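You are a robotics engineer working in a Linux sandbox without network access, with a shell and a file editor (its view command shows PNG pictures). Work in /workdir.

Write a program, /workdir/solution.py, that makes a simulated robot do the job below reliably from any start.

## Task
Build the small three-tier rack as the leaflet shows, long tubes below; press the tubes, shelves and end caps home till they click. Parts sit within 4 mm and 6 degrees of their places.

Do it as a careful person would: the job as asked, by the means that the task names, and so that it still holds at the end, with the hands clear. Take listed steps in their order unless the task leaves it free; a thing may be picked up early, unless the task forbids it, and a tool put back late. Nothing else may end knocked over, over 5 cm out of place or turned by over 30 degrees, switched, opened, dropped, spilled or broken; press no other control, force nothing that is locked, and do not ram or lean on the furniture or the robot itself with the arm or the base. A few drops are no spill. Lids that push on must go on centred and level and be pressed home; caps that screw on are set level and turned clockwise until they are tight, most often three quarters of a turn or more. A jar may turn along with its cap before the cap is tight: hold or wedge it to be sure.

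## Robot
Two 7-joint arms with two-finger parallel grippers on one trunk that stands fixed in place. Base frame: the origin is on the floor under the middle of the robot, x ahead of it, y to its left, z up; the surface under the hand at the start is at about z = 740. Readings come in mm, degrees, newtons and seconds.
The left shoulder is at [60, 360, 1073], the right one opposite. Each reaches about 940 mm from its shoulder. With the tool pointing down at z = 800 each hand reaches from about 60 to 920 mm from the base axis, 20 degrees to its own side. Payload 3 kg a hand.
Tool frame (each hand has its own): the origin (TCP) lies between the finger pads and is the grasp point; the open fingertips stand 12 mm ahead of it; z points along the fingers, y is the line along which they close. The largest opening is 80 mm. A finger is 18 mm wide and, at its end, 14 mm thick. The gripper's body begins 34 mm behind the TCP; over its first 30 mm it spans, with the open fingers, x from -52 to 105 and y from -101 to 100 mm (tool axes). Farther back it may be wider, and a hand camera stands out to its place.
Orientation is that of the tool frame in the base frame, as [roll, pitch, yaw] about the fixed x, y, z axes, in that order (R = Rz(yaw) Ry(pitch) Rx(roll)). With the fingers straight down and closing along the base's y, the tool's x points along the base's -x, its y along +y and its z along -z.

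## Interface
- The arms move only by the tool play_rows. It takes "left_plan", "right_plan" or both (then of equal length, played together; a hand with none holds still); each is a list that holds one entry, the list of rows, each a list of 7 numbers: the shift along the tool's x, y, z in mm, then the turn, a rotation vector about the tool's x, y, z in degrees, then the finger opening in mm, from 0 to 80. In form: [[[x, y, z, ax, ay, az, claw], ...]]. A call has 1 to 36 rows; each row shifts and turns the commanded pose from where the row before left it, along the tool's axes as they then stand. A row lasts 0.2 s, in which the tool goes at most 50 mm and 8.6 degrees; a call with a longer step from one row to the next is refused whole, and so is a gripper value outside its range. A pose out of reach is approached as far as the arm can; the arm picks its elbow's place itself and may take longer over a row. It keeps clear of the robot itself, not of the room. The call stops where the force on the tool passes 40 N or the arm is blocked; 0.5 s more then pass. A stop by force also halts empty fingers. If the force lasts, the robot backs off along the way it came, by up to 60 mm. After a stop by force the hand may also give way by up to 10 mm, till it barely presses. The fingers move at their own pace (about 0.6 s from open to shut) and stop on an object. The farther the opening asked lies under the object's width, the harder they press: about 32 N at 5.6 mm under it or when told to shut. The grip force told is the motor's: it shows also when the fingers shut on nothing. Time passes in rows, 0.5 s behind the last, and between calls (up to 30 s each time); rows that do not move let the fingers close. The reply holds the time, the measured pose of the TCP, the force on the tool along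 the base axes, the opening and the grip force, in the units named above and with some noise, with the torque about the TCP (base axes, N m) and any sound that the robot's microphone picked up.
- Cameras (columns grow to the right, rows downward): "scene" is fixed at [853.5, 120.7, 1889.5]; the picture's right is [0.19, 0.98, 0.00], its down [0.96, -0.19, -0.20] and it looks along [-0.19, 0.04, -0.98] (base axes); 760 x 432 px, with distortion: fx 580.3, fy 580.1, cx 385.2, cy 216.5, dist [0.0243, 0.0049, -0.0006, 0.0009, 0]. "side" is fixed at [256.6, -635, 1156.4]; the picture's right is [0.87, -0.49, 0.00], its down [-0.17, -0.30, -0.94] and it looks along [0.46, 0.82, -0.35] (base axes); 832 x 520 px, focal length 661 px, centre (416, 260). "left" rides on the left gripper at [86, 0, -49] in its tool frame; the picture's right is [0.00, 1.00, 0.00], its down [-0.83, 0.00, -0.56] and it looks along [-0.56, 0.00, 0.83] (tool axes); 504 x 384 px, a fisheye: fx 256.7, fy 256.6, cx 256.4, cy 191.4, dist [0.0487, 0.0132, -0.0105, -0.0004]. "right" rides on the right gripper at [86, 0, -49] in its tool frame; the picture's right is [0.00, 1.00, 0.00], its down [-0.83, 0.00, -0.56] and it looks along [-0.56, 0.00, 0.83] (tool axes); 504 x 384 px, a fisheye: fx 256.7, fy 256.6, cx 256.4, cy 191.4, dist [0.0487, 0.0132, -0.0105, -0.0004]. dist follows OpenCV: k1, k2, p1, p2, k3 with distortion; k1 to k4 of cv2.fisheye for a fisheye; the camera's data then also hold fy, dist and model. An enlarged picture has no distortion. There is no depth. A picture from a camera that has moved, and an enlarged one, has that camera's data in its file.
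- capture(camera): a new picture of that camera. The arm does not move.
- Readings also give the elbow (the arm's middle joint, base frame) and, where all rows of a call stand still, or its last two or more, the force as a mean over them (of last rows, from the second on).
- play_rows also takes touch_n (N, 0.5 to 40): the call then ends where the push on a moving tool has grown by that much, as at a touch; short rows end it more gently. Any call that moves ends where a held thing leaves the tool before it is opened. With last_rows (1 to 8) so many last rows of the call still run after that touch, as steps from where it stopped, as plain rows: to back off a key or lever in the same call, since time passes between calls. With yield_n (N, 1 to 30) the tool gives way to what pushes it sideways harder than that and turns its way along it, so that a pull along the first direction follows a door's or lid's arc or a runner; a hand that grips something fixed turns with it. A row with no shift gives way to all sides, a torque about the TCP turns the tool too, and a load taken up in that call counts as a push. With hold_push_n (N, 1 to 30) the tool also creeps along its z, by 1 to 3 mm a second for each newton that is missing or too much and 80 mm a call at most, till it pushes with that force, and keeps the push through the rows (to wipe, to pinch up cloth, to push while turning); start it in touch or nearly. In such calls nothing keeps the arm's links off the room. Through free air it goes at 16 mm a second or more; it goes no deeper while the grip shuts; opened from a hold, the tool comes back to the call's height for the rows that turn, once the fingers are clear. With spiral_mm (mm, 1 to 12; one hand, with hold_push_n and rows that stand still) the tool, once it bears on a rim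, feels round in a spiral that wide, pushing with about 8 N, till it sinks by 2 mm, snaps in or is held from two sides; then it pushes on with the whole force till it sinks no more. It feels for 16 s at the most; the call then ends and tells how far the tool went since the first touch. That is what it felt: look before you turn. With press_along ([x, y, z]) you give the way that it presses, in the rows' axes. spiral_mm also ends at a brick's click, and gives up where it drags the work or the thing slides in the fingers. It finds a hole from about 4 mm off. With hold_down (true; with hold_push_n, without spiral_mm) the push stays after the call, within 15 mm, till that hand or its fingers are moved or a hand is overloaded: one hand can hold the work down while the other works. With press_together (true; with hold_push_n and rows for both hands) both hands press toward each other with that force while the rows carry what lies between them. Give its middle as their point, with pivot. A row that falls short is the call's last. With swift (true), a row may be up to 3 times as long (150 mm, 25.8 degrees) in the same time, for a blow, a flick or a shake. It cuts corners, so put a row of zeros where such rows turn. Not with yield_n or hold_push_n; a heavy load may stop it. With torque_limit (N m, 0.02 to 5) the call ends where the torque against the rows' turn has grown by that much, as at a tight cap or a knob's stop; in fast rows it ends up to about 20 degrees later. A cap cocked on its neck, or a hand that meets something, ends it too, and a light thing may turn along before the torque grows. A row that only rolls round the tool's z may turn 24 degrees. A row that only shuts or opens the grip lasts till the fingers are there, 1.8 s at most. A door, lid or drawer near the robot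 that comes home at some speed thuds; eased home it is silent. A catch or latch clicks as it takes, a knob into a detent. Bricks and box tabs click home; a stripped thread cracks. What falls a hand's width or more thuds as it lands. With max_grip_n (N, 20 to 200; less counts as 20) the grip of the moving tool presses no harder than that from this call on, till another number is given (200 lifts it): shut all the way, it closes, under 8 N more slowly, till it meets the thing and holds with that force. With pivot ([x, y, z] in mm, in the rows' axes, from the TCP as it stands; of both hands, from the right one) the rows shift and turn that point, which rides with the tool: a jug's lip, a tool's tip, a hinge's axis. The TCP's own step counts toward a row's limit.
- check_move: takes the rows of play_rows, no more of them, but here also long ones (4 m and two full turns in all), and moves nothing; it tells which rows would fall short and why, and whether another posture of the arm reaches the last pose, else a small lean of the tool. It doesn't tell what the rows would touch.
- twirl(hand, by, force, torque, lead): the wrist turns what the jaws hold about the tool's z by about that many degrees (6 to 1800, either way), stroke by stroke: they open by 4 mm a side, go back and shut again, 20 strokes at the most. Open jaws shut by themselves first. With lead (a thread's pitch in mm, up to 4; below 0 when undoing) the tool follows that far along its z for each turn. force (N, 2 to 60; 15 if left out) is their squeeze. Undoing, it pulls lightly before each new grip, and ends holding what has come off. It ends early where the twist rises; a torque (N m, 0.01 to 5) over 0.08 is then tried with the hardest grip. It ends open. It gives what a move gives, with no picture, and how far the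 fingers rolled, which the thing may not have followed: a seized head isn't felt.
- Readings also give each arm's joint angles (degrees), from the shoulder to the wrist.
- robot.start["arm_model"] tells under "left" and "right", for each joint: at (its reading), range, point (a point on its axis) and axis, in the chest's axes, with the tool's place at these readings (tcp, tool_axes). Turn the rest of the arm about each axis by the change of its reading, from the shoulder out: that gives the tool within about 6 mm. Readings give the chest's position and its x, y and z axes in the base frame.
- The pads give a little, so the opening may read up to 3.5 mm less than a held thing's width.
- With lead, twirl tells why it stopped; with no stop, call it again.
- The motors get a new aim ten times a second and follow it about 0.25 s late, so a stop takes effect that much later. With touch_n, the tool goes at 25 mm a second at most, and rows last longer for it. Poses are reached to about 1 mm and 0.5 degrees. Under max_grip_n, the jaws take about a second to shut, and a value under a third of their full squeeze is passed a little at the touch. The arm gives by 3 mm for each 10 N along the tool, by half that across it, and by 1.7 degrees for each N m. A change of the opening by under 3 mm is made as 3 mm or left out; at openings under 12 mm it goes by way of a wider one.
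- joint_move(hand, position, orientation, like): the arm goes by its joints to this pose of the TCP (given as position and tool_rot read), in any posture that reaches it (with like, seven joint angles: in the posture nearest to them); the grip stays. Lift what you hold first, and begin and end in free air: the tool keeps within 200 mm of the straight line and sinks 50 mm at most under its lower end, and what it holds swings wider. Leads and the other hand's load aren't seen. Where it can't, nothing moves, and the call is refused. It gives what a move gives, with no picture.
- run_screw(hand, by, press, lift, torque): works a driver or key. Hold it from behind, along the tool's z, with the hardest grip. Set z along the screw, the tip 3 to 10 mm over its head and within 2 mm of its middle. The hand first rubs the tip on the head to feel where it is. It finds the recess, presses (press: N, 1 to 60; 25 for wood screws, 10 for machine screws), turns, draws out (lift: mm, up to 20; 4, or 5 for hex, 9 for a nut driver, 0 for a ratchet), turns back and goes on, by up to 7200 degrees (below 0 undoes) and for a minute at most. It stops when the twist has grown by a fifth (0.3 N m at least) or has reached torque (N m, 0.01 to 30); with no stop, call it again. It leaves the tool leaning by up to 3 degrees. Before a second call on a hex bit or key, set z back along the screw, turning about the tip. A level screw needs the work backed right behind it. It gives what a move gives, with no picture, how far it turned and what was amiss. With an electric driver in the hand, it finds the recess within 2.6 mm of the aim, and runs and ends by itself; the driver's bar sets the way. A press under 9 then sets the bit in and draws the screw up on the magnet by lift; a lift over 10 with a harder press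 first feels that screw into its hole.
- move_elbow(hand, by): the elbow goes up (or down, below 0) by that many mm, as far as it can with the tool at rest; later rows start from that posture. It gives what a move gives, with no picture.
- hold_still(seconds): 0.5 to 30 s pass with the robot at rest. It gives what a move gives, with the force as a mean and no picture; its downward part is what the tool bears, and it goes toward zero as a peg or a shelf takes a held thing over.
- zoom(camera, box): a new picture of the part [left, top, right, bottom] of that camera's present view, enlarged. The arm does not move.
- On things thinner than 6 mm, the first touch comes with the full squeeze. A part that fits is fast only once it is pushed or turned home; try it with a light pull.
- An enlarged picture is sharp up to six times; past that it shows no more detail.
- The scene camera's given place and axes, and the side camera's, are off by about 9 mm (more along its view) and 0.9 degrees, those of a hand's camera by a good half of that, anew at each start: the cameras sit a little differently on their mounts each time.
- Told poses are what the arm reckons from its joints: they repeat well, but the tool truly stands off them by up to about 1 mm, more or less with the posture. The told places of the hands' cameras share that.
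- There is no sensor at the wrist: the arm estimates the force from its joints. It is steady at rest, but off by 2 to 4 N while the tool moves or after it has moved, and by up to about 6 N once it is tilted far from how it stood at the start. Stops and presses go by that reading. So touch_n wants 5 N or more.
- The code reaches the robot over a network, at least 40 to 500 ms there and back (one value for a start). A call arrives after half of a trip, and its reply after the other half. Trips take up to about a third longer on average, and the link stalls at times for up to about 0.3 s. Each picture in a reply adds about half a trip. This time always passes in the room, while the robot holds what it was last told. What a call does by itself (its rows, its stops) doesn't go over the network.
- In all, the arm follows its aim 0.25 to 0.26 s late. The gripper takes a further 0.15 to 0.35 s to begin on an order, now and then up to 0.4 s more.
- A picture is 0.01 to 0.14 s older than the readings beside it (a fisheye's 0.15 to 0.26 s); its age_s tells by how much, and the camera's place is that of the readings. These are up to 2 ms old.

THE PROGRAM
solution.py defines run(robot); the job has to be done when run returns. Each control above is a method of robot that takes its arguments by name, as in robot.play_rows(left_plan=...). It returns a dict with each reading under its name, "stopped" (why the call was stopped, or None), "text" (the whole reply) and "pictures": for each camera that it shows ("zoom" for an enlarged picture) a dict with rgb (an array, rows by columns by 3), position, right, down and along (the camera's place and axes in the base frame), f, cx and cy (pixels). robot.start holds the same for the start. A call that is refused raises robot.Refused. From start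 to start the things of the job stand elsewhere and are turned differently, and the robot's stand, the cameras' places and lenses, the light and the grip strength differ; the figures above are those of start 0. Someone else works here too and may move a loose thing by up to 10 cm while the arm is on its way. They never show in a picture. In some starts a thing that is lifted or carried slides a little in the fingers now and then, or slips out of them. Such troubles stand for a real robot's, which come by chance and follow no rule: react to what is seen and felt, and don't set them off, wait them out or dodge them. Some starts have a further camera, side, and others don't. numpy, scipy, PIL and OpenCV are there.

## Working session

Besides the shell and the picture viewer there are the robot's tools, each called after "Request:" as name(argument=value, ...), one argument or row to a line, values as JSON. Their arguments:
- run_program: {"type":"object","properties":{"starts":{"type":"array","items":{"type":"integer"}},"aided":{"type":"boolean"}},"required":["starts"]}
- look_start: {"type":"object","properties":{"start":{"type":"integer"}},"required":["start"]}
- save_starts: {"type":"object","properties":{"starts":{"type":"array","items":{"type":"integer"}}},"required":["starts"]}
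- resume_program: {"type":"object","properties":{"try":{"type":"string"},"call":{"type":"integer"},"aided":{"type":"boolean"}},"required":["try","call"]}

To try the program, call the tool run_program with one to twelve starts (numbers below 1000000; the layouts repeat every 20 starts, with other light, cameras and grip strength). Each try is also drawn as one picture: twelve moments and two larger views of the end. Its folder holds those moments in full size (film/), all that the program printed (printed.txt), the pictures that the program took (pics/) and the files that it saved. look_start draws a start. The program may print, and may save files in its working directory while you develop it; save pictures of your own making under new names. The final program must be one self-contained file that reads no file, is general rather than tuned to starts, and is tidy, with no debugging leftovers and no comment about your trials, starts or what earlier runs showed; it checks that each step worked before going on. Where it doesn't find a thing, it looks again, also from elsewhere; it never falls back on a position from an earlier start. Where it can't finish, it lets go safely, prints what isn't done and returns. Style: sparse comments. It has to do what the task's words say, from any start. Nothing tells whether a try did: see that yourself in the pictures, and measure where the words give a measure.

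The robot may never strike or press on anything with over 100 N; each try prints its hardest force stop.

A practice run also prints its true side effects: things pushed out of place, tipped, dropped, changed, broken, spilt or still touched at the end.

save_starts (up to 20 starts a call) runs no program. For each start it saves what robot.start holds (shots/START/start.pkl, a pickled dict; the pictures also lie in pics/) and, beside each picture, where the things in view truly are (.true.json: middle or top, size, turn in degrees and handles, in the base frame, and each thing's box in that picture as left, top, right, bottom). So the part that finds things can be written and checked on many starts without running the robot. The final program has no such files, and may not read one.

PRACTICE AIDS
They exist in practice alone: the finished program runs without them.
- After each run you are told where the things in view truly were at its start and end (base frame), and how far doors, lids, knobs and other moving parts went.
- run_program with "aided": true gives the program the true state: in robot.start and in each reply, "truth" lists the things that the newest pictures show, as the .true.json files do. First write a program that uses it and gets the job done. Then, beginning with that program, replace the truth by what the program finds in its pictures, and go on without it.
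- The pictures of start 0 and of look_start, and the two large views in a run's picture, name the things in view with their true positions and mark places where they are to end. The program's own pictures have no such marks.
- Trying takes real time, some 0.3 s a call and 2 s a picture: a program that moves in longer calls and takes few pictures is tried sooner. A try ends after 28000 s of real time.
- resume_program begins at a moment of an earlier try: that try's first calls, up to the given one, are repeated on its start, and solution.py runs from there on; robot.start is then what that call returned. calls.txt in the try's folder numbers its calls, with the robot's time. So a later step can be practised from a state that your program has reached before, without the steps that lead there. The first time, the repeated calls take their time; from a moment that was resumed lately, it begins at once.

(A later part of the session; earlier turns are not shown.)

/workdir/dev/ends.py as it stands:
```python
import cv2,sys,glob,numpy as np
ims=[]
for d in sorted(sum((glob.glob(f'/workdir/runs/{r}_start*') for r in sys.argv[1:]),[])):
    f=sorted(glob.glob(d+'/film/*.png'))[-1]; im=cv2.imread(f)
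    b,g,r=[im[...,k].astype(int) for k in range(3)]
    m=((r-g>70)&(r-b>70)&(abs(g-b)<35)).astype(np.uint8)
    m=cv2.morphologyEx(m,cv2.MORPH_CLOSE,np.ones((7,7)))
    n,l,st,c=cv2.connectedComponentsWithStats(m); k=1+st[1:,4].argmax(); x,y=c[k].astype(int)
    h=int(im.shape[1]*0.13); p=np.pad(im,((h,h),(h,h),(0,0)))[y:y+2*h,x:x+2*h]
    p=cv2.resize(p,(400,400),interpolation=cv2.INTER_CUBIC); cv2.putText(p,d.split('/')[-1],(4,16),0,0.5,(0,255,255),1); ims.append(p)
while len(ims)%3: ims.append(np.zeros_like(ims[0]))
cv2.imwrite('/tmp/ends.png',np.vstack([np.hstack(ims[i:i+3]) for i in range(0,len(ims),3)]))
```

Request:
run_program(
  starts=[189,193,180,195,197,190],
)

```text
start 189: the program ran to its end; ended at 846 s after 429 calls; force stops 0; side effects: none; picture: runs/050_start189/film.png
truly, at the start (base frame, mm): black rack shelf middle [718.0, 189.0, 759.0], turned 59.0 degrees; stiff side panel middle [667.0, -140.0, 766.0], turned 179.0 degrees; stiff side panel middle [527.0, -12.0, 766.0], turned -84.0 degrees; stiff side panel middle [530.0, -222.0, 766.0], turned -76.0 degrees; stiff side panel middle [556.0, -141.0, 766.0], turned -116.0 degrees; long rack tube middle [832.0, -36.0, 807.0], turned -113.0 degrees; long rack tube middle [814.0, -80.0, 807.0], turned -113.0 degrees; long rack tube middle [795.0, -124.0, 807.0], turned -113.0 degrees; long rack tube middle [777.0, -168.0, 807.0], turned -113.0 degrees; blue rack shelf middle [886.0, 532.0, 759.0], turned 179.0 degrees; short rack tube middle [788.0, -17.0, 790.0], turned -113.0 degrees; short rack tube middle [770.0, -61.0, 790.0], turned -113.0 degrees; short rack tube middle [751.0, -106.0, 790.0], turned -113.0 degrees; short rack tube middle [732.0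, -150.0, 790.0], turned -113.0 degrees; red rack shelf middle [541.0, 520.0, 759.0], turned 85.0 degrees; end cap middle [707.0, 408.0, 750.0], turned -3.0 degrees
truly, at the end (base frame, mm): black rack shelf middle [529.0, 30.0, 759.0], turned 90.0 degrees; stiff side panel middle [530.0, -75.0, 804.0], turned 90.0 degrees; stiff side panel middle [529.0, 135.0, 939.0], turned -90.0 degrees; stiff side panel middle [531.0, -74.0, 939.0], turned -90.0 degrees; stiff side panel middle [528.0, 135.0, 804.0], turned -90.0 degrees; long rack tube middle [478.0, -75.0, 827.0], turned -99.0 degrees; long rack tube middle [582.0, -74.0, 827.0], turned -110.0 degrees; long rack tube middle [477.0, 135.0, 827.0], turned -79.0 degrees; long rack tube middle [581.0, 136.0, 827.0], turned -100.0 degrees; blue rack shelf middle [529.0, 30.0, 894.0], turned 90.0 degrees; short rack tube middle [478.0, -75.0, 944.0], turned -110.0 degrees; short rack tube middle [582.0, -74.0, 944.0], turned -111.0 degrees; short rack tube middle [580.0, 136.0, 944.0], turned -129.0 degrees; short rack tube middle [476.0, 135.0, 944.0], turned -79.0 degrees; red rack shelf middle [529.0, 30.0, 994.0], turned 90.0 degrees; end cap middle [478.0, -75.0, 1018.0], turned -64.0 degrees
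The rack is built.

start 193: the program ran to its end; ended at 1013 s after 468 calls; force stops 0; side effects: none; picture: runs/050_start193/film.png
truly, at the start (base frame, mm): black rack shelf middle [666.0, 203.0, 759.0], turned -100.0 degrees; stiff side panel middle [519.0, 10.0, 766.0], turned 179.0 degrees; stiff side panel middle [420.0, -131.0, 766.0], turned 153.0 degrees; stiff side panel middle [533.0, -92.0, 766.0], turned 85.0 degrees; stiff side panel middle [432.0, -279.0, 766.0], turned 65.0 degrees; long rack tube middle [707.0, -82.0, 807.0], turned -88.0 degrees; long rack tube middle [709.0, -130.0, 807.0], turned -88.0 degrees; long rack tube middle [711.0, -178.0, 807.0], turned -88.0 degrees; long rack tube middle [712.0, -226.0, 807.0], turned -88.0 degrees; blue rack shelf middle [735.0, 476.0, 759.0], turned 161.0 degrees; short rack tube middle [659.0, -84.0, 790.0], turned -88.0 degrees; short rack tube middle [661.0, -132.0, 790.0], turned -88.0 degrees; short rack tube middle [663.0, -180.0, 790.0], turned -88.0 degrees; short rack tube middle [664.0, -228.0, 790.0], turned -88.0 degrees; red rack shelf middle [456.0, 476.0, 759.0], turned -102.0 degrees; end cap middle [532.0, 171.0, 750.0], turned -34.0 degrees
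truly, at the end (base frame, mm): black rack shelf middle [491.0, -53.0, 759.0], turned -90.0 degrees; stiff side panel middle [492.0, 52.0, 804.0], turned -90.0 degrees; stiff side panel middle [492.0, -158.0, 939.0], turned 90.0 degrees; stiff side panel middle [493.0, 52.0, 939.0], turned 90.0 degrees; stiff side panel middle [491.0, -159.0, 804.0], turned 90.0 degrees; long rack tube middle [440.0, 52.0, 827.0], turned -80.0 degrees; long rack tube middle [544.0, 51.0, 827.0], turned -101.0 degrees; long rack tube middle [543.0, -159.0, 827.0], turned -122.0 degrees; long rack tube middle [439.0, -158.0, 827.0], turned -70.0 degrees; blue rack shelf middle [491.0, -53.0, 894.0], turned 90.0 degrees; short rack tube middle [440.0, 52.0, 944.0], turned -90.0 degrees; short rack tube middle [543.0, -159.0, 944.0], turned -110.0 degrees; short rack tube middle [439.0, -158.0, 944.0], turned -70.0 degrees; short rack tube middle [544.0, 51.0, 944.0], turned -101.0 degrees; red rack shelf middle [491.0, -53.0, 994.0], turned 90.0 degrees; end cap middle [440.0, 52.0, 1018.0], turned 6.0 degrees
Trouble: the end cap left the fingers
The rack is built.

start 180: the program ran to its end; ended at 1961 s after 933 calls; force stops 0; side effects: none; picture: runs/050_start180/film.png
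truly, at the start (base frame, mm): black rack shelf middle [721.0, 151.0, 759.0], turned -2.0 degrees; stiff side panel middle [493.0, -151.0, 766.0], turned -4.0 degrees; stiff side panel middle [591.0, -214.0, 766.0], turned -118.0 degrees; stiff side panel middle [682.0, -13.0, 766.0], turned -25.0 degrees; stiff side panel middle [645.0, -143.0, 766.0], turned 96.0 degrees; long rack tube middle [832.0, 13.0, 807.0], turned -85.0 degrees; long rack tube middle [836.0, -34.0, 807.0], turned -85.0 degrees; long rack tube middle [840.0, -82.0, 807.0], turned -85.0 degrees; long rack tube middle [844.0, -130.0, 807.0], turned -85.0 degrees; blue rack shelf middle [792.0, 553.0, 759.0], turned -85.0 degrees; short rack tube middle [784.0, 10.0, 790.0], turned -85.0 degrees; short rack tube middle [788.0, -38.0, 790.0], turned -85.0 degrees; short rack tube middle [792.0, -86.0, 790.0], turned -85.0 degrees; short rack tube middle [796.0, -134.0, 790.0], turned -85.0 degrees; red rack shelf middle [577.0, 608.0, 759.0], turned 128.0 degrees; end cap middle [553.0, 343.0, 750.0], turned 179.0 degrees
truly, at the end (base frame, mm): black rack shelf middle [542.0, -7.0, 759.0], turned -91.0 degrees; stiff side panel middle [543.0, 98.0, 804.0], turned 89.0 degrees; stiff side panel middle [540.0, -112.0, 804.0], turned -91.0 degrees; stiff side panel middle [542.0, 99.0, 939.0], turned 89.0 degrees; stiff side panel middle [541.0, -111.0, 939.0], turned -90.0 degrees; long rack tube middle [491.0, 99.0, 827.0], turned -92.0 degrees; long rack tube middle [488.0, -111.0, 827.0], turned -81.0 degrees; long rack tube middle [592.0, -112.0, 827.0], turned -101.0 degrees; long rack tube middle [595.0, 98.0, 827.0], turned -82.0 degrees; blue rack shelf middle [542.0, -7.0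, 894.0], turned -91.0 degrees; short rack tube middle [489.0, -111.0, 944.0], turned -80.0 degrees; short rack tube middle [593.0, -112.0, 944.0], turned -109.0 degrees; short rack tube middle [491.0, 99.0, 944.0], turned -82.0 degrees; short rack tube middle [595.0, 98.0, 944.0], turned -93.0 degrees; red rack shelf middle [542.0, -7.0, 994.0], turned 89.0 degrees; end cap middle [592.0, -112.0, 1018.0], turned 158.0 degrees
Trouble: the long tube isn't where it was
Trouble: the long tube isn't where it was
Trouble: the side panel sits badly in the fingers
Trouble: the side panel sits badly in the fingers
Trouble: the side panel sits badly in the fingers
Trouble: the side panel sits badly in the fingers
Not found yet: side panel
Not found yet: side panel
Not found yet: side panel
Trouble: the side panel sits badly in the fingers
Trouble: the side panel sits badly in the fingers
Trouble: the side panel sits badly in the fingers
Trouble: the side panel sits badly in the fingers
Not found yet: side panel
Not found yet: side panel
Not found yet: side panel
Trouble: the short tube isn't where it was
Not found yet: short tube
Not found yet: short tube
Not found yet: short tube
The rack is built.

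start 195: the program ran to its end; ended at 829 s after 424 calls; force stops 0; side effects: none; picture: runs/050_start195/film.png
truly, at the start (base frame, mm): black rack shelf middle [526.0, 177.0, 759.0], turned 100.0 degrees; stiff side panel middle [329.0, -155.0, 766.0], turned -180.0 degrees; stiff side panel middle [407.0, -19.0, 766.0], turned 126.0 degrees; stiff side panel middle [448.0, -143.0, 766.0], turned 114.0 degrees; stiff side panel middle [511.0, -23.0, 766.0], turned -5.0 degrees; long rack tube middle [709.0, -143.0, 807.0], turned -111.0 degrees; long rack tube middle [692.0, -188.0, 807.0], turned -111.0 degrees; long rack tube middle [675.0, -232.0, 807.0], turned -111.0 degrees; long rack tube middle [658.0, -277.0, 807.0], turned -111.0 degrees; blue rack shelf middle [723.0, 464.0, 759.0], turned 89.0 degrees; short rack tube middle [665.0, -126.0, 790.0], turned -111.0 degrees; short rack tube middle [647.0, -170.0, 790.0], turned -111.0 degrees; short rack tube middle [630.0, -215.0, 790.0], turned -111.0 degrees; short rack tube middle [613.0, -260.0, 790.0], turned -111.0 degrees; red rack shelf middle [428.0, 462.0, 759.0], turned -92.0 degrees; end cap middle [394.0, 270.0, 750.0], turned -19.0 degrees
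truly, at the end (base frame, mm): black rack shelf middle [509.0, 20.0, 759.0], turned 60.0 degrees; stiff side panel middle [562.0, 111.0, 939.0], turned -120.0 degrees; stiff side panel middle [456.0, -71.0, 939.0], turned 60.0 degrees; stiff side panel middle [456.0, -71.0, 804.0], turned 60.0 degrees; stiff side panel middle [562.0, 112.0, 804.0], turned 60.0 degrees; long rack tube middle [607.0, 85.0, 827.0], turned -102.0 degrees; long rack tube middle [517.0, 137.0, 827.0], turned -112.0 degrees; long rack tube middle [501.0, -97.0, 827.0], turned -110.0 degrees; long rack tube middle [411.0, -45.0, 827.0], turned -90.0 degrees; blue rack shelf middle [509.0, 20.0, 894.0], turned 60.0 degrees; short rack tube middle [501.0, -97.0, 944.0], turned -140.0 degrees; short rack tube middle [411.0, -45.0, 944.0], turned -110.0 degrees; short rack tube middle [607.0, 85.0, 944.0], turned -130.0 degrees; short rack tube middle [517.0, 137.0, 944.0], turned -99.0 degrees; red rack shelf middle [509.0, 20.0, 994.0], turned -120.0 degrees; end cap middle [516.0, 137.0, 1018.0], turned -29.0 degrees
The rack is built.

start 197: the program ran to its end; ended at 825 s after 391 calls; force stops 0; side effects: none; picture: runs/050_start197/film.png
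truly, at the start (base frame, mm): black rack shelf middle [723.0, 158.0, 759.0], turned 177.0 degrees; stiff side panel middle [653.0, 30.0, 766.0], turned -111.0 degrees; stiff side panel middle [605.0, -303.0, 766.0], turned -95.0 degrees; stiff side panel middle [535.0, -132.0, 766.0], turned -178.0 degrees; stiff side panel middle [477.0, -228.0, 766.0], turned 172.0 degrees; long rack tube middle [714.0, -84.0, 807.0], turned -79.0 degrees; long rack tube middle [724.0, -131.0, 807.0], turned -79.0 degrees; long rack tube middle [733.0, -178.0, 807.0], turned -79.0 degrees; long rack tube middle [743.0, -225.0, 807.0], turned -79.0 degrees; blue rack shelf middle [758.0, 501.0, 759.0], turned 14.0 degrees; short rack tube middle [667.0, -93.0, 790.0], turned -79.0 degrees; short rack tube middle [677.0, -140.0, 790.0], turned -79.0 degrees; short rack tube middle [686.0, -187.0, 790.0], turned -79.0 degrees; short rack tube middle [695.0, -234.0, 790.0], turned -79.0 degrees; red rack shelf middle [517.0, 443.0, 759.0], turned -75.0 degrees; end cap middle [652.0, 341.0, 750.0], turned -13.0 degrees
truly, at the end (base frame, mm): black rack shelf middle [543.0, 54.0, 759.0], turned -151.0 degrees; stiff side panel middle [635.0, 105.0, 939.0], turned -151.0 degrees; stiff side panel middle [451.0, 4.0, 939.0], turned 29.0 degrees; stiff side panel middle [635.0, 104.0, 804.0], turned -151.0 degrees; stiff side panel middle [451.0, 3.0, 804.0], turned -151.0 degrees; long rack tube middle [610.0, 150.0, 827.0], turned -102.0 degrees; long rack tube middle [660.0, 59.0, 827.0], turned -82.0 degrees; long rack tube middle [426.0, 49.0, 827.0], turned -92.0 degrees; long rack tube middle [476.0, -42.0, 827.0], turned -31.0 degrees; blue rack shelf middle [543.0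, 54.0, 894.0], turned 29.0 degrees; short rack tube middle [610.0, 150.0, 944.0], turned -21.0 degrees; short rack tube middle [660.0, 59.0, 944.0], turned -82.0 degrees; short rack tube middle [426.0, 49.0, 944.0], turned -92.0 degrees; short rack tube middle [476.0, -42.0, 944.0], turned -21.0 degrees; red rack shelf middle [543.0, 54.0, 994.0], turned -151.0 degrees; end cap middle [426.0, 49.0, 1018.0], turned -53.0 degrees
The rack is built.

start 190: the program ran to its end; ended at 922 s after 432 calls; force stops 0; side effects: none; picture: runs/050_start190/film.png
truly, at the start (base frame, mm): black rack shelf middle [703.0, 200.0, 759.0], turned 102.0 degrees; stiff side panel middle [523.0, -32.0, 766.0], turned -108.0 degrees; stiff side panel middle [591.0, -98.0, 766.0], turned -94.0 degrees; stiff side panel middle [530.0, 38.0, 766.0], turned 77.0 degrees; stiff side panel middle [530.0, -157.0, 766.0], turned 94.0 degrees; long rack tube middle [783.0, -48.0, 807.0], turned -103.0 degrees; long rack tube middle [773.0, -95.0, 807.0], turned -103.0 degrees; long rack tube middle [762.0, -141.0, 807.0], turned -103.0 degrees; long rack tube middle [751.0, -188.0, 807.0], turned -103.0 degrees; blue rack shelf middle [770.0, 510.0, 759.0], turned -94.0 degrees; short rack tube middle [736.0, -37.0, 790.0], turned -103.0 degrees; short rack tube middle [726.0, -84.0, 790.0], turned -103.0 degrees; short rack tube middle [715.0, -131.0, 790.0], turned -103.0 degrees; short rack tube middle [704.0, -177.0, 790.0], turned -103.0 degrees; red rack shelf middle [545.0, 500.0, 759.0], turned -97.0 degrees; end cap middle [580.0, 218.0, 750.0], turned -136.0 degrees
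truly, at the end (base frame, mm): black rack shelf middle [522.0, -34.0, 759.0], turned 90.0 degrees; stiff side panel middle [522.0, 71.0, 804.0], turned -90.0 degrees; stiff side panel middle [522.0, -138.0, 939.0], turned -90.0 degrees; stiff side panel middle [522.0, 72.0, 939.0], turned 90.0 degrees; stiff side panel middle [522.0, -139.0, 804.0], turned 90.0 degrees; long rack tube middle [469.0, -139.0, 827.0], turned -99.0 degrees; long rack tube middle [573.0, -139.0, 827.0], turned -121.0 degrees; long rack tube middle [574.0, 71.0, 827.0], turned -101.0 degrees; long rack tube middle [470.0, 71.0, 827.0], turned -80.0 degrees; blue rack shelf middle [522.0, -34.0, 894.0], turned -90.0 degrees; short rack tube middle [470.0, 71.0, 944.0], turned -89.0 degrees; short rack tube middle [574.0, 71.0, 944.0], turned -101.0 degrees; short rack tube middle [573.0, -139.0, 944.0], turned -150.0 degrees; short rack tube middle [469.0, -139.0, 944.0], turned -90.0 degrees; red rack shelf middle [522.0, -34.0, 994.0], turned -90.0 degrees; end cap middle [574.0, 71.0, 1018.0], turned -96.0 degrees
The rack is built.
```

```bash
cd /workdir && OMP_NUM_THREADS=1 python3 dev/moved.py 050 -v; python3 dev/ends.py 050; ls runs/050_start180; wc -l src/*.py solution.py
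```

```text
050_start180 213 0.0 [210. 346.] block iou 0.81
050_start189 210 0.0 [439. 347.] block iou 0.99
050_start190 225 0.0 [311.  56.] block iou 0.94
050_start193 86 0.0 [389. 380.] block iou 0.94
050_start195 121 0.0 [441. 356.] block iou 0.95
050_start197 238 0.0 [455. 344.] block iou 0.98
calls.txt
film
film.png
pics
printed.txt
solution.py
   275 src/a_geom.py
   255 src/b_view.py
   303 src/c_map.py
   172 src/d_arm.py
   535 src/e_plan.py
   563 src/f_job.py
   159 src/z_dev.py
  2064 solution.py
  4326 total
```

```bash
cd /workdir && cat runs/050_start180/printed.txt | head -80; ls runs/050_start180/pics | wc -l; wc -l runs/050_start180/calls.txt
```

```text
Trouble: the long tube isn't where it was
Trouble: the long tube isn't where it was
Trouble: the side panel sits badly in the fingers
Trouble: the side panel sits badly in the fingers
Trouble: the side panel sits badly in the fingers
Trouble: the side panel sits badly in the fingers
Not found yet: side panel
Not found yet: side panel
Not found yet: side panel
Trouble: the side panel sits badly in the fingers
Trouble: the side panel sits badly in the fingers
Trouble: the side panel sits badly in the fingers
Trouble: the side panel sits badly in the fingers
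Not found yet: side panel
Not found yet: side panel
Not found yet: side panel
Trouble: the short tube isn't where it was
Not found yet: short tube
Not found yet: short tube
Not found yet: short tube
The rack is built.
444
933 runs/050_start180/calls.txt
```

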